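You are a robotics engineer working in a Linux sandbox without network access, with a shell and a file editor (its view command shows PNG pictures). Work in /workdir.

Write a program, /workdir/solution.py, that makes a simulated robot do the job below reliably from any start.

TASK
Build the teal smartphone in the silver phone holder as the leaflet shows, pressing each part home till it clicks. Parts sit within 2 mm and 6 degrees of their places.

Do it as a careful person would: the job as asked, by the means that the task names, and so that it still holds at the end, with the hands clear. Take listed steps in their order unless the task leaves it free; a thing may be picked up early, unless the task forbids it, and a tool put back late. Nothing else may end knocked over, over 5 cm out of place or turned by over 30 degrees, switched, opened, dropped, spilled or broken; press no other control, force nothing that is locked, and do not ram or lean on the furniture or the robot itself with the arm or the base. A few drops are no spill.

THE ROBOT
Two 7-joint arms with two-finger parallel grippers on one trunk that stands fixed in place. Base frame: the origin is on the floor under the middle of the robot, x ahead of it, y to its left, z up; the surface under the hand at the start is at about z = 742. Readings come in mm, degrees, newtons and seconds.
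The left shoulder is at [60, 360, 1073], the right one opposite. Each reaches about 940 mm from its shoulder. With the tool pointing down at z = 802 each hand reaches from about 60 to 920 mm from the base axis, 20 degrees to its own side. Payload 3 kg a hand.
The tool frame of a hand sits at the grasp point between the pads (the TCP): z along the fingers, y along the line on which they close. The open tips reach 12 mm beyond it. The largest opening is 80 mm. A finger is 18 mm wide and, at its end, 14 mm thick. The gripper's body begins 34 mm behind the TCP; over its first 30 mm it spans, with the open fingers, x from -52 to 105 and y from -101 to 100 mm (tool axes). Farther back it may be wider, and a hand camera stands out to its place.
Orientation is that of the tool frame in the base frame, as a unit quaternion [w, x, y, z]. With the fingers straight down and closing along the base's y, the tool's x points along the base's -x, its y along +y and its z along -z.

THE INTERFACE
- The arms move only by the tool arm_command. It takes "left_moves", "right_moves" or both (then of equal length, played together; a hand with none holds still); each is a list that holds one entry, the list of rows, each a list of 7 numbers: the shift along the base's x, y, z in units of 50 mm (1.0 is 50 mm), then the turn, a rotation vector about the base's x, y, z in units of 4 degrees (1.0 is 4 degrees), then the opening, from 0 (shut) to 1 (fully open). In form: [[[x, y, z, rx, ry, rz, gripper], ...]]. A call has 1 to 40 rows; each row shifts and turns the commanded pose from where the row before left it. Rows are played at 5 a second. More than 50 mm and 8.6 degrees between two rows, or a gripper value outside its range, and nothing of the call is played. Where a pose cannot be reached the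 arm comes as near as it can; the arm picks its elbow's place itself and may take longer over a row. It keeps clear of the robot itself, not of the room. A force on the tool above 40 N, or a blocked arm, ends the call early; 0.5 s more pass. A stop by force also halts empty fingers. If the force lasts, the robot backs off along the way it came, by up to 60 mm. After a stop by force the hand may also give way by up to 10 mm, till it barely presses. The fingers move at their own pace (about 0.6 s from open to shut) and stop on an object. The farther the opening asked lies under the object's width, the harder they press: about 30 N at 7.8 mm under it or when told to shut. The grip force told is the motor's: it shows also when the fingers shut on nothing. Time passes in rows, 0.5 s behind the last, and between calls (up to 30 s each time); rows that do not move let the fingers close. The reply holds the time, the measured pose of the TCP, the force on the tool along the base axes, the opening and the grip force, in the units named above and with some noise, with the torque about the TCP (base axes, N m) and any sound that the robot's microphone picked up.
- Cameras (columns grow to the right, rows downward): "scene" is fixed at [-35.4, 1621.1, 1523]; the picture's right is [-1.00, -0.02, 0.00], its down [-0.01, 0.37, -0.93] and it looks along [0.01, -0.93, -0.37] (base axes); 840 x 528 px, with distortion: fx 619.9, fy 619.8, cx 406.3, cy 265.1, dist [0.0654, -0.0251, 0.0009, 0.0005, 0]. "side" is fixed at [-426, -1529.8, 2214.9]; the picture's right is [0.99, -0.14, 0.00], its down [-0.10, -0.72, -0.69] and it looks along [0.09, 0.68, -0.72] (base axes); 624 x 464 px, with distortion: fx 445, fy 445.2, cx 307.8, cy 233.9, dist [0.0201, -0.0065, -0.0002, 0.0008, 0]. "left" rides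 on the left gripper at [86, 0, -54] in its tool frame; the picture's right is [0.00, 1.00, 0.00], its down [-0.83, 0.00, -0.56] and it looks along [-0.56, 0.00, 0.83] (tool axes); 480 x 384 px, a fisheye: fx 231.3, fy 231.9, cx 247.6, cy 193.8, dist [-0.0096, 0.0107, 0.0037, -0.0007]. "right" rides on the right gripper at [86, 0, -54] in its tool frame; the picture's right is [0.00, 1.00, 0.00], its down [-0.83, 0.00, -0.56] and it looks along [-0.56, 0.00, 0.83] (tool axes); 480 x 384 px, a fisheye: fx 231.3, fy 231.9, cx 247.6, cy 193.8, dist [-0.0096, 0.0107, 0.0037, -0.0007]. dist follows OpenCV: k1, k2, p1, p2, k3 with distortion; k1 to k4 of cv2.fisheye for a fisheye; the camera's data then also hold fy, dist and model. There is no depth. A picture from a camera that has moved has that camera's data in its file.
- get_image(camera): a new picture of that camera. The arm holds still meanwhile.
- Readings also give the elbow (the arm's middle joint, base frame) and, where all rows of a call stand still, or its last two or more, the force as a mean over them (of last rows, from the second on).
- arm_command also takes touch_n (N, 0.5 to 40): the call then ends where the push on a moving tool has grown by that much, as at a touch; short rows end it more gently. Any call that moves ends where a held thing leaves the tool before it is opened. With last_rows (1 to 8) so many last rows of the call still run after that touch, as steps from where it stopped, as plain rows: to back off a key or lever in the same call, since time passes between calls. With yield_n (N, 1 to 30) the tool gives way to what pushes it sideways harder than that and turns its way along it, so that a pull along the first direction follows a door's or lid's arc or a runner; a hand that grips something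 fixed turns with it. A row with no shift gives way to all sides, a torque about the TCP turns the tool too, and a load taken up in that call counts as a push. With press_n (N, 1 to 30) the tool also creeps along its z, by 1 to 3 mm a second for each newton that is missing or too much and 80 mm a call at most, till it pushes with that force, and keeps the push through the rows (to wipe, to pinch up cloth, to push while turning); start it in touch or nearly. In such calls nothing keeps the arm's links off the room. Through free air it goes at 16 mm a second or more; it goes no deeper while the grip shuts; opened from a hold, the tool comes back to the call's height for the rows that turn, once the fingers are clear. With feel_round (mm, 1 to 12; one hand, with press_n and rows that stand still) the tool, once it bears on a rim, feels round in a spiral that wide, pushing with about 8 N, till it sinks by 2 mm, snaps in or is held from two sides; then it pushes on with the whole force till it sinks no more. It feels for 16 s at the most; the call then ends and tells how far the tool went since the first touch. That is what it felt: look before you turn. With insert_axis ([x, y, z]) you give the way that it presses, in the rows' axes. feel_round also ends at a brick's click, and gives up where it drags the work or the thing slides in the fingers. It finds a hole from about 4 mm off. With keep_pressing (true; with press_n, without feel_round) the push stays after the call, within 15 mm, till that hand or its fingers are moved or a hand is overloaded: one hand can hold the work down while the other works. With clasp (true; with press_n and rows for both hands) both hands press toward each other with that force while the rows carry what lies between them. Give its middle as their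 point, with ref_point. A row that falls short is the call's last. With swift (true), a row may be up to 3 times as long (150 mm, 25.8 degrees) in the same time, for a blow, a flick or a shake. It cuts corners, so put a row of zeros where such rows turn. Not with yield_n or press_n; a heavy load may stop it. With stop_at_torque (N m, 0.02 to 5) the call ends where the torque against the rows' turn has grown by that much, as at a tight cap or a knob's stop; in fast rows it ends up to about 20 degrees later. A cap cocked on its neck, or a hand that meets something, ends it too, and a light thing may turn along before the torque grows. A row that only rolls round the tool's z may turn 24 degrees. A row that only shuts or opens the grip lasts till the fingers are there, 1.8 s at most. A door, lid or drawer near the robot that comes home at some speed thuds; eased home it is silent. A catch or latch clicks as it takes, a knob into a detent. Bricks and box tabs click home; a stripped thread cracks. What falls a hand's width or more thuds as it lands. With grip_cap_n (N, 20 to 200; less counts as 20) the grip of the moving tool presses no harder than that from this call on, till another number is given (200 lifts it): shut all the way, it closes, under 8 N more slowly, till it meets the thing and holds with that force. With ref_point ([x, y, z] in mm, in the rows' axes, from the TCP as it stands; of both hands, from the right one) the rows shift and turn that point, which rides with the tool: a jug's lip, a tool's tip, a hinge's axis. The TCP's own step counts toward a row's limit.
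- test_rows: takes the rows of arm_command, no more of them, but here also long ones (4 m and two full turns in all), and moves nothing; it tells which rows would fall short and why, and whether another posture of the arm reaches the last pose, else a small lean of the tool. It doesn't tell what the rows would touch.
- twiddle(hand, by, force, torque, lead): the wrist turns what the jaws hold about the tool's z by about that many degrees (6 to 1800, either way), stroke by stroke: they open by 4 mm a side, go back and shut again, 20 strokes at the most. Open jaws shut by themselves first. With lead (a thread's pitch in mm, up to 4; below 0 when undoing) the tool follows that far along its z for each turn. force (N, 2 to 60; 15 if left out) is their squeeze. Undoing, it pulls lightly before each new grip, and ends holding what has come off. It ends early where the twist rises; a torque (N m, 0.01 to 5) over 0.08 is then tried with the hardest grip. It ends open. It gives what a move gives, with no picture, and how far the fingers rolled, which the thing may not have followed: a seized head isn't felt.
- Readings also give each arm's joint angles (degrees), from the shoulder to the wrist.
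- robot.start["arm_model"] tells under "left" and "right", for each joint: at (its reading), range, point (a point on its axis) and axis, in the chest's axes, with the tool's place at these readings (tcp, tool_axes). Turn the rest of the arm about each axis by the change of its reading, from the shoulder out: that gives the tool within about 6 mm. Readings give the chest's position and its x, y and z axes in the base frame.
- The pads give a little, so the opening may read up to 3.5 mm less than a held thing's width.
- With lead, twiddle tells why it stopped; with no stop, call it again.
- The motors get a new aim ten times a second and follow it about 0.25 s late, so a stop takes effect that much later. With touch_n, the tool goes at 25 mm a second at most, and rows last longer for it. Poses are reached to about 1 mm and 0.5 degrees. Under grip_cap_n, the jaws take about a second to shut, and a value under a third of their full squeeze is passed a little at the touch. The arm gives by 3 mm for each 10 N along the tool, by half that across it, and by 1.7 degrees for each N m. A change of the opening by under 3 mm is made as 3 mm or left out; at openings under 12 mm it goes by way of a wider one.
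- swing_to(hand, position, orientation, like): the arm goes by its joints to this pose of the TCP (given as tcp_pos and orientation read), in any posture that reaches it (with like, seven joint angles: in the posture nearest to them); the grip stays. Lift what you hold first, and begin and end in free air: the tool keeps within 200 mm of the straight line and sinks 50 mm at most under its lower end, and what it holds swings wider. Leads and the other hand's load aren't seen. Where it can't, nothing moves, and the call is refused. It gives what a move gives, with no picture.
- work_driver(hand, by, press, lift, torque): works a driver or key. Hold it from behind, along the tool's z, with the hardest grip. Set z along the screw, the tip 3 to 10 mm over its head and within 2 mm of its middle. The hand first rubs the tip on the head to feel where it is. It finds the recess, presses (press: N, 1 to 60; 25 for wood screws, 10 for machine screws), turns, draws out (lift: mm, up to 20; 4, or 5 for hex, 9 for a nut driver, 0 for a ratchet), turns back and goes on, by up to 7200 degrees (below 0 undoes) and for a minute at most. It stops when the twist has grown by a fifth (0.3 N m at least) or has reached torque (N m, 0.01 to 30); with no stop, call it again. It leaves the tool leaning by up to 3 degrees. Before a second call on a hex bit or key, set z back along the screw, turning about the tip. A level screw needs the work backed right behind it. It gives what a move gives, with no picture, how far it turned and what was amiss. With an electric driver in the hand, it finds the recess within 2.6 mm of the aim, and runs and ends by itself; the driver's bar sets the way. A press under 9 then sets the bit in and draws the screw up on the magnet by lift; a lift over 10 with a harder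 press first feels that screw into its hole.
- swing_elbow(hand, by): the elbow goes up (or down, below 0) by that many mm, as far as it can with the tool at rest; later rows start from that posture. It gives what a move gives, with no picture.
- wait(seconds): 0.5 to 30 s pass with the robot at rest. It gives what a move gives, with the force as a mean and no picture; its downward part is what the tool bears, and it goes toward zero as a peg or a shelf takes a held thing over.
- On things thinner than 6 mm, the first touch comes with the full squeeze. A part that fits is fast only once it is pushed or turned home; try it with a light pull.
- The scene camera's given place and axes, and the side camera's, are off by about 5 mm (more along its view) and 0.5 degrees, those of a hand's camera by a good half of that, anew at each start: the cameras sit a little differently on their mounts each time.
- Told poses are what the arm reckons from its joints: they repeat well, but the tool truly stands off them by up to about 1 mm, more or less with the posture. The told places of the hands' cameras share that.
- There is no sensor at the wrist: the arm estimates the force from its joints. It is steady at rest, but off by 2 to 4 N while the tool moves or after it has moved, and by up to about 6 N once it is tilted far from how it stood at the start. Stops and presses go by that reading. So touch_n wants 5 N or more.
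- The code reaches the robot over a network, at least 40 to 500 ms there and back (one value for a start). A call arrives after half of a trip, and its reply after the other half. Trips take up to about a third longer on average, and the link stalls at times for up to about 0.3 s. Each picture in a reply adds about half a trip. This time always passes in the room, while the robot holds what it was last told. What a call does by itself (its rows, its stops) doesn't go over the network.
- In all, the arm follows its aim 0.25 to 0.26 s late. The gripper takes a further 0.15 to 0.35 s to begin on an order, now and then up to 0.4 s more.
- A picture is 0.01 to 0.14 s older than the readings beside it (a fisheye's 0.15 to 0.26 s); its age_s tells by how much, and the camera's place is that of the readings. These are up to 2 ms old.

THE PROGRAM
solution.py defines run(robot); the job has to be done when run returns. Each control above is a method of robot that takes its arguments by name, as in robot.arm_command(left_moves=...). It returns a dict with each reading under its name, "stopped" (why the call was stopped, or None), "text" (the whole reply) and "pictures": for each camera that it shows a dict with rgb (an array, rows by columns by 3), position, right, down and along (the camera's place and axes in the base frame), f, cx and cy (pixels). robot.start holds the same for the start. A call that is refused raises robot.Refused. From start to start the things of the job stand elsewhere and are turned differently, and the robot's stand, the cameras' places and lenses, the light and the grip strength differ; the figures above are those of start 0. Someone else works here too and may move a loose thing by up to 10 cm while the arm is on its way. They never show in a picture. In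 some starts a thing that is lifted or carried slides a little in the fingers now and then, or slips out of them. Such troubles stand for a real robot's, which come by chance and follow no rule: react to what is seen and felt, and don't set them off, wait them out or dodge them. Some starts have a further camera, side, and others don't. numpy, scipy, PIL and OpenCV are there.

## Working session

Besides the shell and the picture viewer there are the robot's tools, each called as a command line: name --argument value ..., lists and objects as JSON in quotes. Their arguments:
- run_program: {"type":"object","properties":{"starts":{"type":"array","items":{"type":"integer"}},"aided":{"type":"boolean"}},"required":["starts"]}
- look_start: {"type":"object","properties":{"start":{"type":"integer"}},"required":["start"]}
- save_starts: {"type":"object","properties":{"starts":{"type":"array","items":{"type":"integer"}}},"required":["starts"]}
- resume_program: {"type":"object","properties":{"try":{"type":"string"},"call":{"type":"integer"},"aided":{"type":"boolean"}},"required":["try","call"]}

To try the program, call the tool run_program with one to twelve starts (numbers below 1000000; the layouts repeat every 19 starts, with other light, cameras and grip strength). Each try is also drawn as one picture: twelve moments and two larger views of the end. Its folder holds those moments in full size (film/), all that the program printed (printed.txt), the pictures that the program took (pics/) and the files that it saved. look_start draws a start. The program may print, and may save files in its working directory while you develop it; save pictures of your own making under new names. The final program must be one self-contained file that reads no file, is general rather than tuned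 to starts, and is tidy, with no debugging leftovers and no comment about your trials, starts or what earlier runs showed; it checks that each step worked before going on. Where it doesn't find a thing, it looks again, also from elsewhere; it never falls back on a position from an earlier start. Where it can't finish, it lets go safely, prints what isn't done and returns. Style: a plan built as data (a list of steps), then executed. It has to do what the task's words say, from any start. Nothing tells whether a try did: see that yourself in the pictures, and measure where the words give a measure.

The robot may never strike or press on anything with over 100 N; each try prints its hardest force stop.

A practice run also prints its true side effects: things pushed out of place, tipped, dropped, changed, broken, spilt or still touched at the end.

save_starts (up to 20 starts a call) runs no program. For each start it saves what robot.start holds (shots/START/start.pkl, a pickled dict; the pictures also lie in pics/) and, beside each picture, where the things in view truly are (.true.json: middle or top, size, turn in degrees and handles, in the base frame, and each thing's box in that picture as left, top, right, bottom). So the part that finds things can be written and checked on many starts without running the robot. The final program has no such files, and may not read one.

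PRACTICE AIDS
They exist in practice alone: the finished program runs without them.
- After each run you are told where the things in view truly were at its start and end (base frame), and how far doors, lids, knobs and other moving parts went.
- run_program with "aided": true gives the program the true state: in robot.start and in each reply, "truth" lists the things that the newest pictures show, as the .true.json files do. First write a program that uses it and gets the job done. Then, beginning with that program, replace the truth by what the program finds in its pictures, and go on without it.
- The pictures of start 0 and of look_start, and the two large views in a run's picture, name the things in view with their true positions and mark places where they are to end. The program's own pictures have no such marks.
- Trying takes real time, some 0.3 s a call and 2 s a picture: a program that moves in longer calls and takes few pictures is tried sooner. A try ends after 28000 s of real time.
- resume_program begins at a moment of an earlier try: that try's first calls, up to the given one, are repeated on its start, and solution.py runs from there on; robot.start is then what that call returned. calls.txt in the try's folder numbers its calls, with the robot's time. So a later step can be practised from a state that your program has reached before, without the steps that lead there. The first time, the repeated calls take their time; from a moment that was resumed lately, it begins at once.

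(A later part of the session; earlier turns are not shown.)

run_program --starts '[301,302,303,304,305,306,307,308,309,310,311,312]' --aided true

```text
start 301: the program ran to its end; ended at 1724 s after 1113 calls; force stops 0; side effects: none; picture: runs/046_start301/film.png
truly, at the start (base frame, mm): phone frame middle [487.0, -38.0, 745.0], turned 72.0 degrees; main board middle [638.0, -32.0, 756.0], turned -80.0 degrees; charging board middle [654.0, -252.0, 745.0], turned -169.0 degrees; processor shield middle [411.0, -208.0, 744.0], turned -140.0 degrees; radio shield middle [441.0, -497.0, 744.0], turned -1.0 degrees; earpiece middle [673.0, -397.0, 745.0], turned -145.0 degrees; main camera middle [669.0, -505.0, 745.0], turned 7.0 degrees; wide camera middle [532.0, -483.0, 745.0], turned -75.0 degrees; zoom camera middle [637.0, -366.0, 745.0], turned -129.0 degrees; loudspeaker middle [489.0, -349.0, 745.0], turned 110.0 degrees; vibration unit middle [569.0, -257.0, 744.0], turned 96.0 degrees; headphone port middle [563.0, -111.0, 745.0], turned 114.0 degrees; slim battery middle [623.0, 57.0, 756.0], turned -80.0 degrees; back cover middle [472.0, 159.0, 748.0], turned 18.0 degrees; lens cap middle [535.0, -390.0, 744.0], turned -149.0 degrees; lens cap middle [593.0, -298.0, 744.0], turned -138.0 degrees
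truly, at the end (base frame, mm): phone frame middle [530.0, -180.0, 759.0], turned -90.0 degrees; main board middle [566.0, -180.0, 762.0], turned -90.0 degrees; charging board middle [475.0, -180.0, 762.0], turned -90.0 degrees; processor shield middle [555.0, -165.0, 763.0], turned -91.0 degrees; radio shield middle [555.0, -196.0, 763.0], turned 89.0 degrees; earpiece middle [592.0, -180.0, 762.0], turned -91.0 degrees; main camera middle [576.0, -164.0, 764.0], turned 90.0 degrees; wide camera middle [576.0, -180.0, 764.0], turned -91.0 degrees; zoom camera middle [576.0, -196.0, 764.0], turned -91.0 degrees; loudspeaker middle [475.0, -165.0, 764.0], turned 89.0 degrees; vibration unit middle [475.0, -189.0, 763.0], turned 89.0 degrees; headphone port middle [475.0, -200.0, 763.0], turned -90.0 degrees; slim battery middle [516.0, -180.0, 762.0], turned -90.0 degrees; back cover middle [530.0, -180.0, 765.0], turned -90.0 degrees; lens cap middle [576.0, -180.0, 772.0], turned -130.0 degrees; lens cap middle [576.0, -196.0, 772.0], turned -81.0 degrees
processor shield: the fingers did not close on it squarely; trying again
The phone is built.
phon:10 char:6 main:6 earp:6 radi:6 proc:10 wide:6 main:6 zoom:6 loud:6 vibr:6 head:6 batt:6 back:10 lens:6 lens:6 lens:6 fing:6 {'snap': 17} t 1723.7 real 2113 cpu 229

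start 302: the program ran to its end; ended at 1859 s after 1201 calls; force stops 0; side effects: none; picture: runs/046_start302/film.png
truly, at the start (base frame, mm): phone frame middle [568.0, 283.0, 745.0], turned 145.0 degrees; main board middle [688.0, 171.0, 756.0], turned -88.0 degrees; charging board middle [510.0, 141.0, 756.0], turned 60.0 degrees; processor shield middle [471.0, -221.0, 744.0], turned -24.0 degrees; radio shield middle [533.0, -194.0, 744.0], turned 41.0 degrees; earpiece middle [458.0, -123.0, 745.0], turned 175.0 degrees; main camera middle [501.0, -35.0, 745.0], turned -2.0 degrees; wide camera middle [536.0, -388.0, 745.0], turned 66.0 degrees; zoom camera middle [673.0, -386.0, 745.0], turned 78.0 degrees; loudspeaker middle [662.0, -190.0, 745.0], turned 165.0 degrees; vibration unit middle [680.0, -158.0, 744.0], turned 17.0 degrees; slim battery middle [685.0, 261.0, 756.0], turned -88.0 degrees; back cover middle [520.0, 149.0, 748.0], turned -80.0 degrees; lens cap middle [576.0, -252.0, 744.0], turned 13.0 degrees; lens cap middle [431.0, -285.0, 743.0], turned -134.0 degrees; fingerprint reader middle [508.0, -337.0, 744.0], turned -64.0 degrees
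truly, at the end (base frame, mm): phone frame middle [630.0, -80.0, 759.0], turned -90.0 degrees; main board middle [666.0, -80.0, 762.0], turned -90.0 degrees; charging board middle [575.0, -80.0, 762.0], turned -90.0 degrees; main camera middle [677.0, -64.0, 764.0], turned 0.0 degrees; wide camera middle [677.0, -80.0, 764.0], turned 0.0 degrees; zoom camera middle [677.0, -96.0, 764.0], turned 91.0 degrees; slim battery middle [616.0, -80.0, 762.0], turned -90.0 degrees; back cover middle [630.0, -80.0, 765.0], turned -90.0 degrees; lens cap middle [677.0, -96.0, 772.0], turned -85.0 degrees; lens cap middle [677.0, -80.0, 772.0], turned 28.0 degrees; lens cap middle [677.0, -64.0, 772.0], turned -56.0 degrees; fingerprint reader middle [646.0, -80.0, 772.0], turned -66.0 degrees; cleaning caddy middle [485.0, 565.0, 757.0], turned -90.0 degrees; swab tube middle [667.0, 535.0, 784.0], turned -90.0 degrees; dust brush middle [665.0, 475.0, 793.0], turned -90.0 degrees; screen cleaner bottle middle [670.0, 665.0, 791.0], turned -90.0 degrees
loudspeaker: it slid in the fingers; trying again
The phone is built.
phon:6 char:10 main:6 earp:6 radi:10 proc:6 wide:6 main:6 zoom:6 loud:10 vibr:6 head:8 batt:6 back:6 lens:6 lens:8 lens:6 fing:6 {'snap': 17} t 1858.8 real 2232 cpu 249

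start 303: the program ran to its end; ended at 2237 s after 1183 calls; force stops 0; side effects: none; picture: runs/046_start303/film.png
truly, at the start (base frame, mm): phone frame middle [474.0, 35.0, 745.0], turned 97.0 degrees; main board middle [588.0, 120.0, 756.0], turned -93.0 degrees; charging board middle [484.0, 206.0, 756.0], turned 51.0 degrees; processor shield middle [656.0, -102.0, 744.0], turned 109.0 degrees; radio shield middle [643.0, -136.0, 744.0], turned 82.0 degrees; earpiece middle [529.0, -316.0, 745.0], turned -45.0 degrees; main camera middle [509.0, -193.0, 745.0], turned 20.0 degrees; wide camera middle [450.0, -197.0, 745.0], turned -150.0 degrees; zoom camera middle [370.0, 94.0, 745.0], turned 137.0 degrees; loudspeaker middle [542.0, -464.0, 745.0], turned -8.0 degrees; vibration unit middle [555.0, -364.0, 744.0], turned -158.0 degrees; headphone port middle [346.0, -158.0, 745.0], turned 63.0 degrees; slim battery middle [593.0, 210.0, 756.0], turned -93.0 degrees; back cover middle [429.0, 186.0, 748.0], turned -68.0 degrees; lens cap middle [400.0, -124.0, 744.0], turned 75.0 degrees; lens cap middle [401.0, -184.0, 744.0], turned -94.0 degrees
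truly, at the end (base frame, mm): phone frame middle [530.0, -80.0, 759.0], turned -90.0 degrees; main board middle [566.0, -80.0, 762.0], turned -90.0 degrees; charging board middle [475.0, -80.0, 762.0], turned -90.0 degrees; main camera middle [577.0, -64.0, 764.0], turned 90.0 degrees; zoom camera middle [577.0, -96.0, 764.0], turned 90.0 degrees; slim battery middle [516.0, -80.0, 762.0], turned -90.0 degrees; back cover middle [530.0, -80.0, 765.0], turned -90.0 degrees; lens cap middle [577.0, -80.0, 772.0], turned 82.0 degrees; lens cap middle [577.0, -96.0, 772.0], turned -73.0 degrees; lens cap middle [577.0, -64.0, 772.0], turned 44.0 degrees; fingerprint reader middle [546.0, -80.0, 772.0], turned -64.0 degrees; cleaning caddy middle [385.0, 565.0, 757.0], turned -90.0 degrees; swab tube middle [567.0, 535.0, 784.0], turned -90.0 degrees; dust brush middle [565.0, 475.0, 793.0], turned -90.0 degrees; screen cleaner bottle middle [570.0, 665.0, 791.0], turned -90.0 degrees; spray cap middle [570.0, 600.0, 756.0], turned -90.0 degrees
The phone is built.
phon:10 char:12 main:6 earp:6 radi:8 proc:8 wide:6 main:6 zoom:6 loud:6 vibr:6 head:6 batt:6 back:6 lens:6 lens:6 lens:6 fing:6 {'snap': 17} t 2237.1 real 2470 cpu 240

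start 304: the program ran to its end; ended at 1968 s after 1268 calls; force stops 0; side effects: none; picture: runs/046_start304/film.png
truly, at the start (base frame, mm): phone frame middle [537.0, 46.0, 745.0], turned -97.0 degrees; main board middle [718.0, 179.0, 756.0], turned -106.0 degrees; charging board middle [566.0, 235.0, 745.0], turned 33.0 degrees; processor shield middle [515.0, -375.0, 744.0], turned -106.0 degrees; radio shield middle [669.0, -393.0, 744.0], turned -179.0 degrees; earpiece middle [647.0, -242.0, 745.0], turned 136.0 degrees; main camera middle [757.0, -155.0, 745.0], turned 26.0 degrees; wide camera middle [555.0, -247.0, 745.0], turned -16.0 degrees; zoom camera middle [609.0, -263.0, 745.0], turned -68.0 degrees; loudspeaker middle [467.0, -417.0, 745.0], turned -18.0 degrees; vibration unit middle [531.0, -307.0, 744.0], turned -51.0 degrees; headphone port middle [477.0, -24.0, 745.0], turned 63.0 degrees; slim battery middle [743.0, 265.0, 756.0], turned -106.0 degrees; back cover middle [508.0, 150.0, 748.0], turned -100.0 degrees; lens cap middle [511.0, -189.0, 744.0], turned -142.0 degrees; lens cap middle [556.0, -383.0, 744.0], turned 98.0 degrees
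truly, at the end (base frame, mm): phone frame middle [630.0, -80.0, 759.0], turned -90.0 degrees; main board middle [666.0, -80.0, 762.0], turned -90.0 degrees; charging board middle [575.0, -80.0, 762.0], turned -90.0 degrees; main camera middle [676.0, -64.0, 764.0], turned 89.0 degrees; wide camera middle [676.0, -80.0, 764.0], turned -91.0 degrees; zoom camera middle [676.0, -96.0, 764.0], turned -90.0 degrees; slim battery middle [616.0, -80.0, 762.0], turned -91.0 degrees; back cover middle [630.0, -80.0, 765.0], turned -90.0 degrees; lens cap middle [676.0, -64.0, 772.0], turned -116.0 degrees; lens cap middle [676.0, -80.0, 772.0], turned 125.0 degrees; lens cap middle [676.0, -96.0, 772.0], turned 122.0 degrees; fingerprint reader middle [646.0, -80.0, 772.0], turned -28.0 degrees; cleaning caddy middle [485.0, 565.0, 757.0], turned -90.0 degrees; swab tube middle [667.0, 535.0, 784.0], turned -90.0 degrees; dust brush middle [665.0, 475.0, 793.0], turned -90.0 degrees; screen cleaner bottle middle [670.0, 665.0, 791.0], turned -90.0 degrees
radio shield: the fingers did not close on it squarely; trying again
The phone is built.
phon:6 char:6 main:6 earp:6 radi:10 proc:6 wide:6 main:6 zoom:6 loud:6 vibr:6 head:6 batt:6 back:26 lens:6 lens:6 lens:6 fing:6 {'snap': 17} t 1968.3 real 2324 cpu 223

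start 305: the program ran to its end; ended at 1969 s after 1141 calls; force stops 0; side effects: none; picture: runs/046_start305/film.png
truly, at the start (base frame, mm): phone frame middle [404.0, 34.0, 745.0], turned -8.0 degrees; main board middle [581.0, 125.0, 756.0], turned -90.0 degrees; charging board middle [431.0, -217.0, 745.0], turned 0.0 degrees; processor shield middle [654.0, -124.0, 744.0], turned 102.0 degrees; radio shield middle [584.0, -205.0, 744.0], turned 66.0 degrees; earpiece middle [519.0, -387.0, 745.0], turned -147.0 degrees; main camera middle [348.0, -167.0, 745.0], turned 132.0 degrees; wide camera middle [435.0, -289.0, 745.0], turned 69.0 degrees; zoom camera middle [462.0, -328.0, 745.0], turned -179.0 degrees; loudspeaker middle [505.0, -58.0, 745.0], turned 66.0 degrees; vibration unit middle [521.0, -334.0, 744.0], turned 144.0 degrees; headphone port middle [627.0, -248.0, 745.0], turned 112.0 degrees; slim battery middle [582.0, 215.0, 756.0], turned -90.0 degrees; back cover middle [756.0, 180.0, 748.0], turned 20.0 degrees; lens cap middle [556.0, -322.0, 744.0], turned -101.0 degrees; lens cap middle [486.0, -231.0, 744.0], turned 99.0 degrees
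truly, at the end (base frame, mm): phone frame middle [530.0, -130.0, 759.0], turned -90.0 degrees; main board middle [566.0, -129.0, 762.0], turned -90.0 degrees; charging board middle [475.0, -130.0, 762.0], turned -90.0 degrees; main camera middle [576.0, -114.0, 764.0], turned -180.0 degrees; wide camera middle [576.0, -130.0, 764.0], turned -180.0 degrees; zoom camera middle [576.0, -146.0, 764.0], turned -91.0 degrees; back cover middle [530.0, -130.0, 765.0], turned -90.0 degrees; lens cap middle [576.0, -130.0, 772.0], turned -83.0 degrees; lens cap middle [576.0, -114.0, 772.0], turned 153.0 degrees; lens cap middle [576.0, -146.0, 772.0], turned -6.0 degrees; fingerprint reader middle [546.0, -130.0, 772.0], turned 95.0 degrees; cleaning caddy middle [385.0, 515.0, 757.0], turned -90.0 degrees; screen cleaner bottle middle [570.0, 615.0, 791.0], turned -90.0 degrees; swab tube middle [567.0, 485.0, 784.0], turned -90.0 degrees; spray cap middle [570.0, 550.0, 756.0], turned -90.0 degrees; dust brush middle [565.0, 425.0, 793.0], turned -90.0 degrees
wide camera: it slid in the fingers; trying again
wide camera: the right hand was stopped: stopped in row 4 (right hand): the held thing left the tool; the commanded pose is now the measured one; trying again
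The phone is built.
phon:6 char:6 main:6 earp:6 radi:6 proc:8 wide:17 main:6 zoom:6 loud:6 vibr:6 head:8 batt:6 back:6 lens:6 lens:6 lens:6 fing:6 {'snap': 17} t 1968.7 real 2292 cpu 241

start 306: the program ran to its end; ended at 1903 s after 1207 calls; force stops 0; side effects: none; picture: runs/046_start306/film.png
truly, at the start (base frame, mm): phone frame middle [580.0, 172.0, 745.0], turned 120.0 degrees; main board middle [737.0, 28.0, 756.0], turned -87.0 degrees; charging board middle [511.0, -102.0, 745.0], turned 4.0 degrees; processor shield middle [540.0, -463.0, 744.0], turned 56.0 degrees; earpiece middle [493.0, 2.0, 745.0], turned -83.0 degrees; main camera middle [522.0, -171.0, 745.0], turned 63.0 degrees; wide camera middle [589.0, -470.0, 745.0], turned 24.0 degrees; zoom camera middle [708.0, -314.0, 745.0], turned 48.0 degrees; loudspeaker middle [536.0, -353.0, 745.0], turned -179.0 degrees; vibration unit middle [589.0, -60.0, 744.0], turned -1.0 degrees; headphone port middle [604.0, -598.0, 745.0], turned -41.0 degrees; slim battery middle [733.0, 118.0, 756.0], turned -87.0 degrees; back cover middle [618.0, 33.0, 748.0], turned 82.0 degrees; lens cap middle [481.0, -423.0, 743.0], turned 23.0 degrees; lens cap middle [561.0, -530.0, 744.0], turned 84.0 degrees; fingerprint reader middle [587.0, -356.0, 744.0], turned -129.0 degrees
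truly, at the end (base frame, mm): phone frame middle [680.0, -180.0, 759.0], turned -90.0 degrees; main board middle [716.0, -180.0, 762.0], turned -90.0 degrees; charging board middle [625.0, -180.0, 762.0], turned -90.0 degrees; slim battery middle [666.0, -180.0, 762.0], turned -90.0 degrees; back cover middle [680.0, -180.0, 765.0], turned -90.0 degrees; cleaning caddy middle [535.0, 465.0, 757.0], turned -90.0 degrees; screen cleaner bottle middle [720.0, 565.0, 791.0], turned -90.0 degrees; spray cap middle [720.0, 500.0, 756.0], turned -90.0 degrees; swab tube middle [717.0, 435.0, 784.0], turned -90.0 degrees; dust brush middle [715.0, 375.0, 793.0], turned -90.0 degrees
The phone is built.
phon:6 char:10 main:6 earp:6 radi:8 proc:6 wide:6 main:6 zoom:6 loud:6 vibr:6 head:8 batt:8 back:6 lens:6 lens:6 lens:8 fing:6 {'snap': 17} t 1903.2 real 2226 cpu 210

start 307: the program ran to its end; ended at 1741 s after 1098 calls; force stops 0; side effects: none; picture: runs/046_start307/film.png
truly, at the start (base frame, mm): phone frame middle [403.0, 4.0, 745.0], turned -2.0 degrees; main board middle [593.0, 174.0, 756.0], turned -90.0 degrees; charging board middle [436.0, -254.0, 745.0], turned -91.0 degrees; processor shield middle [614.0, -16.0, 744.0], turned -99.0 degrees; radio shield middle [535.0, -345.0, 744.0], turned -131.0 degrees; earpiece middle [400.0, -118.0, 745.0], turned -2.0 degrees; main camera middle [599.0, -425.0, 745.0], turned 94.0 degrees; wide camera middle [416.0, -355.0, 745.0], turned -4.0 degrees; zoom camera middle [519.0, -175.0, 745.0], turned -158.0 degrees; loudspeaker middle [684.0, -199.0, 745.0], turned 179.0 degrees; vibration unit middle [452.0, -394.0, 744.0], turned 149.0 degrees; headphone port middle [397.0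, -183.0, 745.0], turned 138.0 degrees; slim battery middle [594.0, 264.0, 756.0], turned -90.0 degrees; back cover middle [455.0, 206.0, 748.0], turned -15.0 degrees; lens cap middle [428.0, -172.0, 744.0], turned 71.0 degrees; lens cap middle [394.0, -423.0, 744.0], turned 142.0 degrees
truly, at the end (base frame, mm): phone frame middle [530.0, -80.0, 759.0], turned -90.0 degrees; main board middle [566.0, -80.0, 762.0], turned -90.0 degrees; charging board middle [475.0, -80.0, 762.0], turned -90.0 degrees; main camera middle [576.0, -64.0, 764.0], turned -180.0 degrees; zoom camera middle [577.0, -96.0, 764.0], turned -90.0 degrees; slim battery middle [516.0, -80.0, 762.0], turned -90.0 degrees; back cover middle [530.0, -80.0, 765.0], turned -90.0 degrees; lens cap middle [576.0, -96.0, 772.0], turned 84.0 degrees; lens cap middle [576.0, -64.0, 772.0], turned -162.0 degrees; lens cap middle [576.0, -80.0, 772.0], turned 98.0 degrees; fingerprint reader middle [546.0, -80.0, 772.0], turned -140.0 degrees; cleaning caddy middle [385.0, 565.0, 757.0], turned -90.0 degrees; swab tube middle [567.0, 535.0, 784.0], turned -90.0 degrees; dust brush middle [565.0, 475.0, 793.0], turned -90.0 degrees; screen cleaner bottle middle [570.0, 665.0, 791.0], turned -90.0 degrees; spray cap middle [570.0, 600.0, 756.0], turned -90.0 degrees
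loudspeaker: it slid in the fingers; trying again
The phone is built.
phon:6 char:6 main:6 earp:6 radi:6 proc:8 wide:6 main:6 zoom:6 loud:10 vibr:6 head:6 batt:6 back:6 lens:6 lens:6 lens:6 fing:6 {'snap': 17} t 1741.1 real 2026 cpu 208

start 308: the program ran to its end; ended at 1905 s after 1142 calls; force stops 0; side effects: none; picture: runs/046_start308/film.png
truly, at the start (base frame, mm): phone frame middle [369.0, 19.0, 745.0], turned -165.0 degrees; main board middle [620.0, 120.0, 756.0], turned -94.0 degrees; charging board middle [515.0, 16.0, 745.0], turned -177.0 degrees; processor shield middle [434.0, -253.0, 744.0], turned 177.0 degrees; radio shield middle [551.0, -390.0, 744.0], turned 108.0 degrees; earpiece middle [467.0, 27.0, 745.0], turned -111.0 degrees; main camera middle [461.0, -378.0, 745.0], turned 83.0 degrees; wide camera middle [485.0, -214.0, 745.0], turned 137.0 degrees; zoom camera middle [656.0, -74.0, 745.0], turned 7.0 degrees; loudspeaker middle [379.0, -149.0, 745.0], turned 87.0 degrees; headphone port middle [449.0, -337.0, 745.0], turned -52.0 degrees; slim battery middle [626.0, 210.0, 756.0], turned -94.0 degrees; back cover middle [500.0, 157.0, 748.0], turned 2.0 degrees; lens cap middle [356.0, -289.0, 744.0], turned 6.0 degrees; lens cap middle [328.0, -445.0, 742.0], turned 72.0 degrees; fingerprint reader middle [590.0, -334.0, 744.0], turned -104.0 degrees
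truly, at the end (base frame, mm): phone frame middle [530.0, -79.0, 759.0], turned -90.0 degrees; main board middle [567.0, -79.0, 762.0], turned -90.0 degrees; charging board middle [476.0, -79.0, 762.0], turned -90.0 degrees; zoom camera middle [577.0, -95.0, 764.0], turned 90.0 degrees; slim battery middle [517.0, -79.0, 762.0], turned -90.0 degrees; back cover middle [530.0, -79.0, 765.0], turned -90.0 degrees; lens cap middle [577.0, -79.0, 772.0], turned 50.0 degrees; lens cap middle [577.0, -63.0, 772.0], turned 33.0 degrees; lens cap middle [577.0, -95.0, 772.0], turned 169.0 degrees; fingerprint reader middle [546.0, -79.0, 772.0], turned -114.0 degrees; cleaning caddy middle [385.0, 565.0, 757.0], turned -90.0 degrees; swab tube middle [567.0, 535.0, 784.0], turned -90.0 degrees; dust brush middle [565.0, 475.0, 793.0], turned -90.0 degrees; screen cleaner bottle middle [570.0, 665.0, 791.0], turned -90.0 degrees; spray cap middle [570.0, 600.0, 756.0], turned -90.0 degrees; leaflet middle [733.0, 780.0, 875.0], turned -90.0 degrees
The phone is built.
phon:6 char:6 main:6 earp:6 radi:6 proc:6 wide:6 main:6 zoom:6 loud:6 vibr:8 head:6 batt:6 back:6 lens:6 lens:6 lens:29 fing:6 {'snap': 17} t 1904.8 real 2281 cpu 239

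start 309: the program ran to its end; ended at 1897 s after 1124 calls; force stops 0; side effects: none; picture: runs/046_start309/film.png
truly, at the start (base frame, mm): phone frame middle [415.0, -47.0, 745.0], turned -88.0 degrees; main board middle [571.0, 32.0, 756.0], turned -76.0 degrees; charging board middle [392.0, -51.0, 749.0], turned -32.0 degrees; processor shield middle [325.0, -223.0, 742.0], turned -98.0 degrees; radio shield middle [359.0, -305.0, 744.0], turned 86.0 degrees; earpiece middle [362.0, -449.0, 745.0], turned 33.0 degrees; main camera middle [436.0, -365.0, 745.0], turned 22.0 degrees; wide camera middle [406.0, -467.0, 745.0], turned 12.0 degrees; zoom camera middle [422.0, -304.0, 745.0], turned -50.0 degrees; loudspeaker middle [517.0, -326.0, 745.0], turned 80.0 degrees; vibration unit middle [405.0, -130.0, 744.0], turned -125.0 degrees; headphone port middle [402.0, -350.0, 745.0], turned 14.0 degrees; slim battery middle [550.0, 120.0, 756.0], turned -76.0 degrees; back cover middle [425.0, 151.0, 748.0], turned -66.0 degrees; lens cap middle [347.0, -185.0, 744.0], turned -77.0 degrees; lens cap middle [655.0, -473.0, 744.0], turned 149.0 degrees
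truly, at the end (base frame, mm): phone frame middle [530.0, -179.0, 759.0], turned -90.0 degrees; main board middle [566.0, -179.0, 762.0], turned -90.0 degrees; charging board middle [475.0, -179.0, 762.0], turned -90.0 degrees; processor shield middle [555.0, -164.0, 763.0], turned -90.0 degrees; radio shield middle [556.0, -196.0, 763.0], turned 90.0 degrees; earpiece middle [592.0, -179.0, 762.0], turned 90.0 degrees; zoom camera middle [577.0, -195.0, 764.0], turned -89.0 degrees; loudspeaker middle [475.0, -165.0, 764.0], turned 91.0 degrees; vibration unit middle [475.0, -189.0, 763.0], turned -89.0 degrees; slim battery middle [516.0, -179.0, 762.0], turned -91.0 degrees; back cover middle [530.0, -179.0, 765.0], turned -90.0 degrees; lens cap middle [576.0, -179.0, 772.0], turned -167.0 degrees; fingerprint reader middle [546.0, -179.0, 772.0], turned 160.0 degrees; cleaning caddy middle [385.0, 465.0, 757.0], turned -90.0 degrees; screen cleaner bottle middle [570.0, 565.0, 791.0], turned -90.0 degrees; spray cap middle [570.0, 500.0, 756.0], turned -90.0 degrees
The phone is built.
phon:10 char:6 main:6 earp:6 radi:6 proc:23 wide:6 main:6 zoom:6 loud:6 vibr:6 head:6 batt:6 back:6 lens:6 lens:6 lens:6 fing:6 {'snap': 17} t 1896.5 real 2246 cpu 260

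start 310: the program ran to its end; ended at 2333 s after 1133 calls; force stops 0; side effects: none; picture: runs/046_start310/film.png
truly, at the start (base frame, mm): phone frame middle [495.0, -61.0, 745.0], turned 84.0 degrees; main board middle [647.0, 80.0, 756.0], turned -82.0 degrees; charging board middle [544.0, -136.0, 753.0], turned -27.0 degrees; processor shield middle [640.0, -348.0, 744.0], turned 176.0 degrees; radio shield middle [683.0, -348.0, 744.0], turned -112.0 degrees; earpiece middle [578.0, -357.0, 745.0], turned 20.0 degrees; main camera middle [492.0, -271.0, 745.0], turned 160.0 degrees; wide camera middle [412.0, -129.0, 745.0], turned -149.0 degrees; zoom camera middle [492.0, -391.0, 745.0], turned 57.0 degrees; loudspeaker middle [488.0, -517.0, 745.0], turned 22.0 degrees; vibration unit middle [528.0, -302.0, 744.0], turned -75.0 degrees; headphone port middle [444.0, -196.0, 745.0], turned 141.0 degrees; slim battery middle [635.0, 169.0, 756.0], turned -82.0 degrees; back cover middle [473.0, 129.0, 748.0], turned 37.0 degrees; lens cap middle [442.0, -486.0, 744.0], turned -3.0 degrees; lens cap middle [520.0, -343.0, 744.0], turned -23.0 degrees
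truly, at the end (base frame, mm): phone frame middle [580.0, -179.0, 759.0], turned -90.0 degrees; main board middle [616.0, -179.0, 762.0], turned -90.0 degrees; charging board middle [525.0, -179.0, 762.0], turned -90.0 degrees; processor shield middle [606.0, -164.0, 763.0], turned -90.0 degrees; radio shield middle [606.0, -195.0, 763.0], turned -90.0 degrees; earpiece middle [643.0, -179.0, 762.0], turned 90.0 degrees; main camera middle [627.0, -163.0, 764.0], turned 180.0 degrees; wide camera middle [627.0, -179.0, 764.0], turned 90.0 degrees; zoom camera middle [627.0, -195.0, 764.0], turned 89.0 degrees; headphone port middle [525.0, -200.0, 763.0], turned 90.0 degrees; slim battery middle [566.0, -179.0, 762.0], turned -91.0 degrees; back cover middle [580.0, -179.0, 765.0], turned -90.0 degrees; lens cap middle [627.0, -195.0, 772.0], turned 54.0 degrees; lens cap middle [627.0, -163.0, 772.0], turned 13.0 degrees; fingerprint reader middle [596.0, -179.0, 772.0], turned 5.0 degrees; cleaning caddy middle [435.0, 465.0, 757.0], turned -90.0 degrees
back cover: it slid in the fingers; trying again
back cover: the left hand was stopped: stopped in row 8 (left hand): the held thing left the tool; the commanded pose is now the measured one; trying again
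The phone is built.
phon:10 char:6 main:6 earp:6 radi:8 proc:6 wide:6 main:6 zoom:6 loud:6 vibr:6 head:6 batt:6 back:14 lens:6 lens:6 lens:6 fing:6 {'snap': 17} t 2333.1 real 2489 cpu 240

start 311: the program ran to its end; ended at 2028 s after 1031 calls; force stops 0; side effects: none; picture: runs/046_start311/film.png
truly, at the start (base frame, mm): phone frame middle [426.0, 109.0, 745.0], turned -80.0 degrees; main board middle [557.0, 242.0, 756.0], turned -90.0 degrees; charging board middle [452.0, 198.0, 745.0], turned -92.0 degrees; processor shield middle [449.0, -107.0, 744.0], turned -120.0 degrees; radio shield middle [436.0, -198.0, 744.0], turned 102.0 degrees; earpiece middle [557.0, -155.0, 745.0], turned -178.0 degrees; main camera middle [450.0, -332.0, 745.0], turned -115.0 degrees; wide camera middle [395.0, -192.0, 745.0], turned 0.0 degrees; zoom camera middle [407.0, -79.0, 745.0], turned -149.0 degrees; loudspeaker middle [530.0, -243.0, 745.0], turned 153.0 degrees; vibration unit middle [415.0, -377.0, 744.0], turned 129.0 degrees; headphone port middle [524.0, -134.0, 745.0], turned -178.0 degrees; slim battery middle [557.0, 332.0, 756.0], turned -90.0 degrees; back cover middle [461.0, 321.0, 748.0], turned -160.0 degrees; lens cap middle [582.0, -196.0, 744.0], turned -35.0 degrees; lens cap middle [343.0, -134.0, 744.0], turned -101.0 degrees
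truly, at the end (base frame, mm): phone frame middle [530.0, -30.0, 759.0], turned -90.0 degrees; main board middle [566.0, -30.0, 762.0], turned -90.0 degrees; charging board middle [475.0, -30.0, 762.0], turned -90.0 degrees; processor shield middle [555.0, -14.0, 763.0], turned -90.0 degrees; loudspeaker middle [475.0, -15.0, 764.0], turned -89.0 degrees; slim battery middle [516.0, -30.0, 762.0], turned -91.0 degrees; back cover middle [530.0, -30.0, 765.0], turned -90.0 degrees; lens cap middle [576.0, -30.0, 772.0], turned -16.0 degrees; lens cap middle [576.0, -14.0, 772.0], turned -97.0 degrees; lens cap middle [576.0, -46.0, 772.0], turned 29.0 degrees; fingerprint reader middle [546.0, -30.0, 772.0], turned -179.0 degrees; cleaning caddy middle [385.0, 615.0, 757.0], turned -90.0 degrees; dust brush middle [565.0, 525.0, 793.0], turned -90.0 degrees; swab tube middle [567.0, 585.0, 784.0], turned -90.0 degrees; spray cap middle [570.0, 650.0, 756.0], turned -90.0 degrees; screen cleaner bottle middle [570.0, 715.0, 791.0], turned -90.0 degrees
The phone is built.
phon:6 char:6 main:6 earp:6 radi:6 proc:6 wide:6 main:6 zoom:6 loud:6 vibr:6 head:6 batt:6 back:6 lens:6 lens:6 lens:6 fing:6 {'snap': 17} t 2028.2 real 2239 cpu 204

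start 312: the program ran to its end; ended at 2156 s after 1165 calls; force stops 0; side effects: none; picture: runs/046_start312/film.png
truly, at the start (base frame, mm): phone frame middle [443.0, 70.0, 745.0], turned 151.0 degrees; main board middle [622.0, 194.0, 756.0], turned -96.0 degrees; charging board middle [510.0, -169.0, 745.0], turned -101.0 degrees; processor shield middle [421.0, -130.0, 744.0], turned -32.0 degrees; radio shield middle [529.0, -86.0, 744.0], turned 32.0 degrees; earpiece middle [450.0, -335.0, 745.0], turned 102.0 degrees; main camera middle [651.0, -297.0, 745.0], turned 81.0 degrees; wide camera middle [656.0, -369.0, 745.0], turned 18.0 degrees; zoom camera middle [714.0, -173.0, 745.0], turned 42.0 degrees; loudspeaker middle [590.0, -182.0, 745.0], turned 159.0 degrees; vibration unit middle [587.0, 31.0, 744.0], turned 59.0 degrees; slim battery middle [632.0, 284.0, 756.0], turned -96.0 degrees; back cover middle [474.0, 282.0, 748.0], turned 47.0 degrees; lens cap middle [594.0, -348.0, 744.0], turned -127.0 degrees; lens cap middle [542.0, 50.0, 744.0], turned 28.0 degrees; fingerprint reader middle [539.0, 90.0, 744.0], turned 22.0 degrees
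truly, at the end (base frame, mm): phone frame middle [580.0, -30.0, 759.0], turned -90.0 degrees; main board middle [616.0, -30.0, 762.0], turned -90.0 degrees; charging board middle [525.0, -30.0, 762.0], turned -90.0 degrees; slim battery middle [566.0, -30.0, 762.0], turned -90.0 degrees; back cover middle [580.0, -30.0, 765.0], turned -90.0 degrees; lens cap middle [626.0, -30.0, 772.0], turned -94.0 degrees; lens cap middle [626.0, -14.0, 772.0], turned 42.0 degrees; lens cap middle [626.0, -46.0, 772.0], turned 28.0 degrees; fingerprint reader middle [596.0, -30.0, 772.0], turned 63.0 degrees; cleaning caddy middle [435.0, 615.0, 757.0], turned -90.0 degrees; dust brush middle [615.0, 525.0, 793.0], turned -90.0 degrees; swab tube middle [617.0, 585.0, 784.0], turned -90.0 degrees; spray cap middle [620.0, 650.0, 756.0], turned -90.0 degrees
radio shield: the right hand was stopped: stopped in row 1 (right hand): the held thing left the tool; the commanded pose is now the measured one; trying again
The phone is built.
phon:6 char:6 main:6 earp:6 radi:16 proc:6 wide:6 main:6 zoom:8 loud:6 vibr:8 head:6 batt:6 back:6 lens:6 lens:6 lens:6 fing:6 {'snap': 17} t 2155.9 real 2393 cpu 235
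```

```bash
cd /workdir/runs; echo 304; awk '/== back/,/== lens/' 046_start304/events.txt | grep -v "phone \[" | cut -c1-230; echo 308; awk '/== lens/,/== finger/' 046_start308/events.txt | grep -v "phone \["| tail -22 | cut -c1-260; grep gather 046_start308/events.txt | head -1 | cut -c1-700; echo 309;  awk '/== proc/,/== wide/' 046_start309/events.txt | grep -v "phone \["| cut -c1-260;  grep gather 046_start309/events.txt | head -1 | cut -c1-700
```

```text
304
113 == back cover t 1304.3 real 1608 n 705
115   measure left back c > back cover True [0.41, 1.15, 0.0] [509.8, 149.5, 742.8, -100.4, 0.0] ([508.0, 150.0], 742.0, -100.0, 0)
115   pick back cover cost 0.5 hold [0.0, -4.0, 3.0, 90.0, 0.0] seatyaw 90 60.0 68.0
115    sink 7.4/-1 6.5/1 5.6/0 4.3/-0 3.3/-1 2.4/0 0.2/2 0.1/1 xy [-0.5  0. ] F [0. 1.]
115   held w 59.4 32.8
117    sink 3.5/-0 2.3/-0 1.3/0 1.1/1 1.0/4 0.9/7 xy [ 0.3 -0. ] F [-1.  1.]
119   measure left back c > back cover True [-2.19, 1.01, -1.29] ('SEAT', [1.4, -1.6, 1.9, -0.4, 0.3], 'off 2.13') ([629.0, -80.0], 760.0, -90.0, 0)
119   pick back cover cost 1.0 hold [0.0, -4.0, 3.0, 90.0, 0.0] seatyaw 90 60.0 68.0
119    sink 8.2/0 6.8/-0 6.2/1 4.7/1 3.3/0 2.5/-1 1.3/-1 0.5/1 -0.7/1 xy [0.2 0.8] F [-0. -0.]
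119   held w 59.2 32.4
121    sink 4.1/-1 3.0/-0 2.2/0 0.7/-0 0.2/1 xy [-0.1 -0.1] F [-1. -0.]
123   measure left back c > back cover True [-1.29, 1.03, -1.17] ('SEAT', [1.0, -1.4, 1.7, -0.4, 0.4], 'off 1.78') ([629.0, -80.0], 760.0, -90.0, 0)
123   pick back cover cost 1.0 hold [0.0, -4.0, 3.0, 90.0, 0.0] seatyaw 90 60.0 68.0
123    sink 8.2/-2 7.5/-1 6.5/-2 5.0/-1 4.0/-2 2.7/-1 0.7/-1 0.8/-1 -0.4/-1 xy [0.4 0.3] F [-1. -1.]
123   held w 59.2 32.2
125    sink 3.8/-1 2.6/-0 1.6/-0 0.4/1 0.4/1 0.1/3 xy [ 0.  -0.3] F [-1.  1.]
127   measure left back c > back cover True [-1.17, 1.0, -1.32] ('SEAT', [1.1, -0.9, 2.0, -0.3, 0.2], 'off 1.44') ([630.0, -80.0], 760.0, -90.0, 0)
127   pick back cover cost 1.0 hold [0.0, -4.0, 3.0, 90.0, 0.0] seatyaw 90 60.0 68.0
127    sink 8.1/-1 6.8/-2 5.9/0 4.8/-1 3.7/0 1.9/-0 0.5/0 0.9/-0 -0.2/-0 xy [ 0.5 -0.1] F [2. 1.]
127   held w 59.4 32.2
129    sink 3.2/-0 2.4/-1 1.1/-0 0.4/0 0.4/1 0.3/1 0.2/2 0.1/3 xy [-0. -0.] F [2. 0.]
131   measure left back c > back cover True [-1.32, 1.0, -1.31] ('SEAT', [1.1, -1.5, 1.9, -0.3, 0.2], 'off 1.87') ([630.0, -80.0], 760.0, -90.0, 0)
131   pick back cover cost 1.0 hold [0.0, -4.0, 3.0, 90.0, 0.0] seatyaw 90 60.0 68.0
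131    sink 8.3/0 7.7/1 5.1/-1 4.6/0 3.4/-0 2.4/-0 1.6/1 -0.6/0 xy [0.3 0.6] F [ 0. -1.]
131   held w 59.2 32.8
133    sink 4.1/0 2.9/1 1.9/0 0.7/1 0.4/1 0.4/2 0.5/4 0.1/7 xy [ 0.5 -0.2] F [-2.  1.]
135   measure left back c > back cover True [-1.31, 1.03, -1.17] ('SEAT', [1.3, -1.5, 1.8, -0.6, 0.1], 'off 2.07') ([630.0, -80.0], 760.0, -90.0, 0)
135   pick back cover cost 1.0 hold [0.0, -4.0, 3.0, 90.0, 0.0] seatyaw 90 60.0 68.0
135    sink 8.5/-2 7.6/-0 6.1/1 5.3/1 4.1/0 2.3/0 1.4/0 0.3/-0 -0.7/0 xy [ 0.1 -0.3] F [-0.  0.]
135   held w 59.2 32.3
137   slide 2
137    sink 4.8/1 4.4/2 4.0/5 xy [0.3 0.2] F [1. 0.]
139   measure left back c > back cover True [-1.17, 1.04, -1.21] ('SEAT', [1.4, -0.2, 1.8, -0.2, 0.4], 'off 1.39') ([630.0, -80.0], 760.0, -90.0, 0)
139   press [0.0, -4.0, 10.0, 90.0, 0.0] 0
139    sink 5.3/-0 4.7/3 4.6/4 4.5/8 4.4/12 4.3/13 4.2/17 4.1/19 2.9/21snap xy [ 0.4 -0.1] F [-1.  2.]
139 == lens cap t 1662.9 real 2027 n 935
308
129   press [-1.5, 0.0, 3.8, 180.0, 0.0] 0
129    sink 4.9/-3 4.1/-1 4.0/2 3.9/3 3.8/6 3.6/9 2.6/12snap xy [0.  0.5] F [-2.  2.]
129 == lens cap t 1576.3 real 1956 n 828
144   gather [('finger', 591.0, -333.0, 1.67)]
148   seek lens cap False [([576.0, -80.0], 770.0, 50.0, 0), ([576.0, -64.0], 770.0, 33.0, 0)]
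148   seek lens cap [315.2, -395.9, 742.0, 90.0, 0.0] [([576.0, -80.0], 770.0, 50.0, 0), ([576.0, -64.0], 770.0, 33.0, 0)]
150   measure right lens c > lens cap False [-0.81, -0.72, 0.0] [318.0, -396.2, 742.2, 170.4, 0.0] ([328.0, -445.0], 740.0, 72.0, 0)
152   measure right lens c > lens cap True [0.03, -0.03, 0.0] [328.4, -444.7, 742.0, -20.4, 0.0] ([328.0, -445.0], 740.0, 72.0, 0)
152   pick lens cap cost -0.6 hold [-5.8, -1.6, 0.4, 15.0, 0.0] seatyaw False 12.0 20.0
152    sink 8.6/0 7.6/1 6.2/-0 5.0/-0 3.7/-1 2.5/1 1.8/4 1.7/10 xy [0.2 0.2] F [ 1. -0.]
152   held w 10.8 17.6
152    sink 11.0/-0 9.7/-1 8.9/-1 7.7/-1 6.0/0 5.2/-0 4.3/3 4.2/6 xy [0.2 0.3] F [-1. -0.]
152   put down [389.3, -205.4, 787.2, 74.9, 0.0]
154   measure right lens c > lens cap True [0.0, 0.07, 0.0] [391.7, -199.5, 742.0, 58.3, 0.0] ([391.0, -200.0], 742.0, 152.0, 0)
154   pick lens cap cost 0.2 hold [-1.0, -0.3, 1.3, 15.0, 0.0] seatyaw 180 12.0 20.0
154    sink 4.3/0 2.6/2 1.3/1 0.3/2 0.3/2 -0.3/2 xy [0.6 0.5] F [-1. -1.]
154   held w 10.8 18.2
156    sink 3.8/-0 1.9/-2 1.4/-2 0.4/-2 -0.5/-1 xy [-0.2 -0. ] F [ 1. -1.]
158   measure right lens c > lens cap True [0.39, 0.32, 0.37] ('SEAT', [0.4, 0.1, 1.9, 167.2, 0.5], 'off 0.43') ([576.0, -96.0], 771.0, 169.0, 0)
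158   press [1.5, -0.0, 3.8, 180.0, 0.0] 0
158    sink 5.7/1 4.4/1 4.2/4 4.1/5 3.9/9 3.6/14 2.7/16snap xy [0.6 0.4] F [ 0. -0.]
158 == fingerprint reader t 1820.9 real 2199 n 935
31   gather [('lens c', 573.0, -163.0, 1.45), ('headph', 450.0, -336.0, 1.63), ('lens c', 358.0, -288.0, 1.19), ('finger', 591.0, -333.0, 1.69), ('radio ', 552.0, -390.0, 1.52), ('zoom c', 657.0, -73.0, 1.7), ('main c', 462.0, -378.0, 1.56), ('wide c', 486.0, -213.0, 1.44), ('earpie', 468.0, 27.0, 1.77), ('proces', 435.0, -252.0, 1.47), ('loudsp', 379.0, -149.0, 1.67), ('vibrat', 657.0, -110.0, 1.69)]
309
65 == processor shield t 712.2 real 1020 n 331
80   gather [('wide c', 406.0, -467.0, 1.33), ('headph', 402.0, -350.0, 1.42), ('finger', 562.0, -367.0, 1.54), ('main c', 436.0, -365.0, 1.49), ('zoom c', 422.0, -305.0, 1.59), ('loudsp', 517.0, -326.0, 1.53), ('vibrat', 406.0, -130.0, 1.45), ('proces', 325.0
82   measure left proces > processor shield True [-0.15, -0.02, 0.0] [324.2, -222.1, 742.0, 81.4, 0.0] ([325.0, -223.0], 740.0, -98.0, 0)
82   pick processor shield cost -0.3 hold [0.0, 6.0, 0.4, 90.0, 0.0] seatyaw False 16.0 24.0
82    sink 9.1/-0 8.0/-0 7.0/0 5.8/-1 4.6/1 3.9/1 1.7/2 1.7/4 1.7/6 xy [ 0.  -0.1] F [-1.  3.]
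82   held w 15.2 17.3
82    sink 11.0/1 10.0/2 8.5/2 7.4/3 6.3/2 5.0/1 4.2/4 4.1/6 xy [ 0.5 -1. ] F [ 1. -0.]
82   put down [387.3, -65.7, 787.2, -119.6, 0.3]
84   measure left proces > processor shield True [0.07, 0.02, 0.0] [389.8, -59.0, 742.0, 149.3, 0.0] ([391.0, -60.0], 742.0, -31.0, 0)
84   pick processor shield cost 0.5 hold [0.0, 0.0, 1.3, 180.0, 0.0] seatyaw 0 14.0 22.0
84    sink 3.9/-0 3.1/1 1.5/1 0.5/1 0.0/-1 xy [ 0.4 -0.5] F [ 0. -0.]
84   held w 13.1 18.0
86    sink 4.0/-0 2.5/1 1.4/1 0.9/1 0.5/2 0.5/2 0.4/5 xy [ 0.6 -0.9] F [0. 5.]
88   measure left proces > processor shield True [0.58, 0.61, 0.78] ('SEAT', [0.1, -0.9, 1.9, -179.3, 0.4], 'off 0.94') ([555.0, -165.0], 762.0, -90.0, 0)
88   press [0.0, 0.0, 4.1, 0.0, 0.0] 0
88    sink 5.4/0 4.4/1 4.1/2 4.0/4 3.8/8 3.7/12 3.6/15 2.7/16snap xy [ 0.5 -0.2] F [1. 0.]
88 == wide camera t 947.8 real 1282 n 439
31   gather [('lens c', 374.0, -223.0, 1.33), ('lens c', 654.0, -474.0, 1.48), ('wide c', 406.0, -467.0, 1.41), ('radio ', 358.0, -305.0, 1.18), ('headph', 402.0, -350.0, 1.62), ('finger', 562.0, -367.0, 1.47), ('earpie', 362.0, -449.0, 1.62), ('zoom c', 422.0, -305.0, 1.67), ('main c', 436.0, -366.0, 1.66), ('loudsp', 517.0, -326.0, 1.57), ('vibrat', 405.0, -130.0, 1.42), ('lens c', 346.0, -185.0, 0.89)]
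```

```bash
cd /workdir/runs; echo 305; awk '/== wide/,/== main cam/' 046_start305/events.txt | grep -v "phone \[" | cut -c1-230; echo 312; awk '/== radio/,/== proc/' 046_start312/events.txt | grep -v "phone \["| cut -c1-260; echo 310;  awk '/== back/,/== lens/' 046_start310/events.txt | grep -v "phone \["| cut -c1-260; for d in 046_*; do awk '/== earpiece/,/== radio/' $d/events.txt | grep -A2 '  press' | grep sink | sed 's/ xy.*//' | awk '{printf "%s %s | ", $(NF-1), $NF}'; echo; done
```

```text
305
69 == wide camera t 790.9 real 1098 n 377
71   measure right wide c > wide camera True [0.02, 1.43, 0.0] [436.4, -289.2, 742.0, 68.2, 0.0] ([435.0, -289.0], 742.0, 69.0, 0)
71   pick wide camera cost 0.1 hold [0.0, 0.0, 1.3, 0.0, 0.0] seatyaw 90 11.0 19.0
71    sink 6.2/1 5.3/1 3.7/1 2.6/1 1.7/1 -0.3/0 xy [ 0.1 -0.1] F [0. 0.]
71   held w 10.3 19.5
73   slide 3
73   ! lay it slid in the fingers ([576.7, -128.8, 787.2, -0.2, 0.4], 9.9, 12.9, -6.8) 
73    sink 10.4/0 9.4/0 8.6/1 7.1/0 6.9/2 6.5/5 6.2/9 xy [0.6 0.2] F [-2. -2.]
73   put down [511.0, 10.3, 786.6, 120.0, 0.1]
75   measure right wide c > wide camera True [0.13, 0.13, 0.0] [512.2, 10.7, 742.0, 119.4, 0.0] ([511.0, 10.0], 742.0, 120.0, 0)
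75   pick wide camera cost 0.1 hold [0.0, 0.0, 1.3, 0.0, 0.0] seatyaw 90 11.0 19.0
75    sink 6.5/-0 5.0/0 4.1/0 2.7/0 1.6/0 0.4/-0 -0.1/-0 xy [0.3 0.2] F [-0.  1.]
75   held w 10.3 18.9
76   ! move the right hand was stopped: stopped in row 4 (right hand): the held thing left the tool; the commanded pose is ([512.2, 10.6, 786.2, 119.3, 0.3], 5.3, 9.9, 17.5) 
76   ! in lay
76   empty 5.3 0.1
80   gather [('wide c', 514.0, 11.0, 0.89), ('wide c', 860.0, 93.0, 0.64)]
82   measure left wide c > wide camera True [0.0, -0.01, 0.0] [513.9, 10.7, 742.0, 27.4, 0.0] ([512.0, 10.0], 742.0, 119.0, 0)
82   pick wide camera cost 0.5 hold [0.0, 0.0, 1.3, -90.0, 0.0] seatyaw 90 11.0 19.0
82    sink 6.4/-0 5.5/-1 3.9/-1 2.5/-2 1.4/-2 0.3/-1 -0.6/-1 xy [-0.4 -0.3] F [-0. -1.]
82   held w 10.3 19.2
84    sink 3.9/0 2.7/0 1.0/-0 0.1/0 xy [-0.  0.] F [-1.  1.]
86   measure left wide c > wide camera True [0.49, 0.52, 0.45] ('SEAT', [0.1, -0.1, 1.4, 179.5, 0.0], 'off 0.13') ([577.0, -130.0], 762.0, -180.0, 0)
86   press [0.0, 0.0, 6.1, -0.0, 0.0] 0
86    sink 5.7/0 4.7/0 3.6/2 3.5/4 3.5/6 3.4/10 3.3/12 2.3/15snap xy [-0.   0.2] F [-3.  1.]
86 == main camera t 994.8 real 1302 n 472
312
55 == radio shield t 608.0 real 883 n 248
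57   measure right radio  > radio shield True [1.54, 1.15, 0.17] [529.1, -86.0, 742.0, 31.9, 0.0] ([529.0, -86.0], 742.0, 32.0, 0)
57   pick radio shield cost 3.1 hold [-1.5, -2.6, 1.3, 60.0, 0.0] seatyaw False 18.3 26.3
57    sink 4.2/-0 3.1/0 2.2/1 1.2/-0 -0.6/0 xy [ 0.1 -0.4] F [-1.  0.]
57   ! move the right hand was stopped: stopped in row 1 (right hand): the held thing left the tool; the commanded pose is ([529.3, -89.5, 742.8, 91.8, 0.1], 12.8, 6.4, 8.9) 
57   ! in grasp
59   gather [('radio ', 530.0, -128.0, 0.88)]
59   measure right radio  > radio shield False [-3.97, -2.66, 0.62] [531.4, -90.5, 740.5, 162.8, 0.0] ([529.0, -128.0], 742.0, -158.0, 90)
61   measure right radio  > radio shield True [-0.46, -0.4, 0.0] [530.2, -128.0, 742.0, 110.5, 0.0] ([529.0, -128.0], 742.0, -158.0, 90)
61   pick radio shield cost 9.0 hold [0.0, 6.4, 6.8, -90.0, 45.0] seatyaw False 14.0 22.0
61    sink 12.4/1 11.5/1 10.4/2 8.8/1 7.6/-0 6.4/-0 4.3/1 4.0/4 3.8/5 xy [0.3 0.3] F [1. 1.]
61   held w 13.6 15.9
61   sweep [578.9, -262.8, 750.2, -29.2, 24.0] [461.0, -196.9, 750.2, -29.2, 24.0] [26.4, 46.8, -1.7, 90.2, 4.4, 87.8, 2.2]
65   gather [('radio ', 500.0, -218.0, 1.28)]
67   measure right radio  > radio shield True [-0.29, -0.24, 0.0] [499.3, -218.2, 742.0, 162.4, 0.0] ([499.0, -218.0], 742.0, 162.0, 0)
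67   pick radio shield cost 0.3 hold [1.0, -0.0, 1.3, 180.0, 0.0] seatyaw 180 14.0 22.0
67    sink 4.0/-0 3.2/0 1.7/1 0.9/1 0.0/0 xy [0.  0.3] F [-2. -0.]
67   held w 13.0 17.0
69    sink 4.6/0 3.5/1 2.2/1 0.8/2 0.4/1 0.2/1 -0.5/2 xy [0.3 0.2] F [2. 1.]
71   measure right radio  > radio shield True [0.41, 0.42, 0.69] ('SEAT', [-0.1, -0.1, 1.7, -0.7, 0.5], 'off 0.17') ([605.0, -46.0], 762.0, -91.0, 0)
71   press [1.5, 0.0, 4.1, 180.0, 0.0] 0
71    sink 4.8/2 4.1/3 3.8/4 3.8/6 3.6/10 3.4/13 2.6/16snap xy [0.2 0.2] F [-2. -1.]
71 == processor shield t 826.4 real 1105 n 345
310
115 == back cover t 1741.3 real 1936 n 725
117   measure left back c > back cover True [0.38, 1.31, 0.0] [474.3, 130.2, 742.7, 36.5, 0.0] ([473.0, 129.0], 742.0, 37.0, 0)
117   pick back cover cost 0.8 hold [0.0, -4.0, 3.0, -90.0, 0.0] seatyaw -90 60.0 68.0
117    sink 8.6/0 7.7/1 6.6/1 5.2/1 3.6/1 2.7/1 1.0/1 -0.0/0 xy [-0.   0.2] F [ 1. -0.]
117   held w 59.4 37.8
119   slide 3
119   ! lay it slid in the fingers ([577.6, -117.6, 786.8, 179.3, 0.5], 59.4, 51.1, 13.7) 
119   ! move the left hand was stopped: stopped in row 8 (left hand): the held thing left the tool; the commanded pose is n ([565.2, -64.0, 787.7, -137.4, 0.3], 32.8, 51.1, 6.4) 
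119   ! in put_down
119   empty 0.0 27.1
123   seek back cover [565.1, -71.1, 742.1, -56.8, 1.0] [([565.0, -73.0], 742.0, -57.0, 0)]
125   measure right back c > back cover True [0.5, 1.26, 0.2] [565.0, -71.6, 742.9, -56.8, 0.2] ([565.0, -73.0], 742.0, -57.0, 0)
125   pick back cover cost 0.1 hold [0.0, -4.0, 3.0, 90.0, 0.0] seatyaw 90 60.0 68.0
125    sink 8.5/0 7.4/1 6.5/1 5.1/0 4.0/0 3.0/1 1.4/1 0.3/2 -0.6/1 xy [ 0.1 -0.1] F [-0.  2.]
125   held w 59.0 37.2
127    sink 3.8/1 2.5/1 1.1/0 0.7/2 0.7/2 0.4/5 xy [0. 0.] F [-1. -1.]
129   measure right back c > back cover True [0.28, 1.2, -0.76] ('SEAT', [0.4, -0.4, 1.4, 0.3, 0.4], 'off 0.59') ([580.0, -179.0], 760.0, -90.0, 0)
129   press [0.0, -4.0, 10.0, 90.0, 0.0] 0
129    sink 5.3/-1 4.5/-0 4.4/2 4.3/4 4.3/9 4.2/14 4.1/17 3.0/18snap xy [0.9 0.2] F [-1. -2.]
129 == lens cap t 1949.8 real 2145 n 811
3.4/14 2.9/16snap | 59 sink | 
3.4/13 3.3/17 | 3.3/4 2.5/4snap | 
3.4/12 3.3/17 | 3.3/3 2.7/3snap | 
3.2/14 2.7/17snap | 55 sink | 
3.3/13 2.5/16snap | 55 sink | 
3.7/12 3.6/15 | sink 2.9/1snap | 
3.3/12 3.3/16 | 3.3/2 2.6/4snap | 
3.2/13 3.1/16 | 3.1/2 2.6/4snap | 
3.7/12 3.4/16 | sink 2.8/1snap | 
3.0/13 2.8/17 | 2.9/3 2.6/4snap | 
3.0/14 2.8/17 | sink 2.2/2snap | 
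3.4/13 2.9/16snap | 55 sink | 
```

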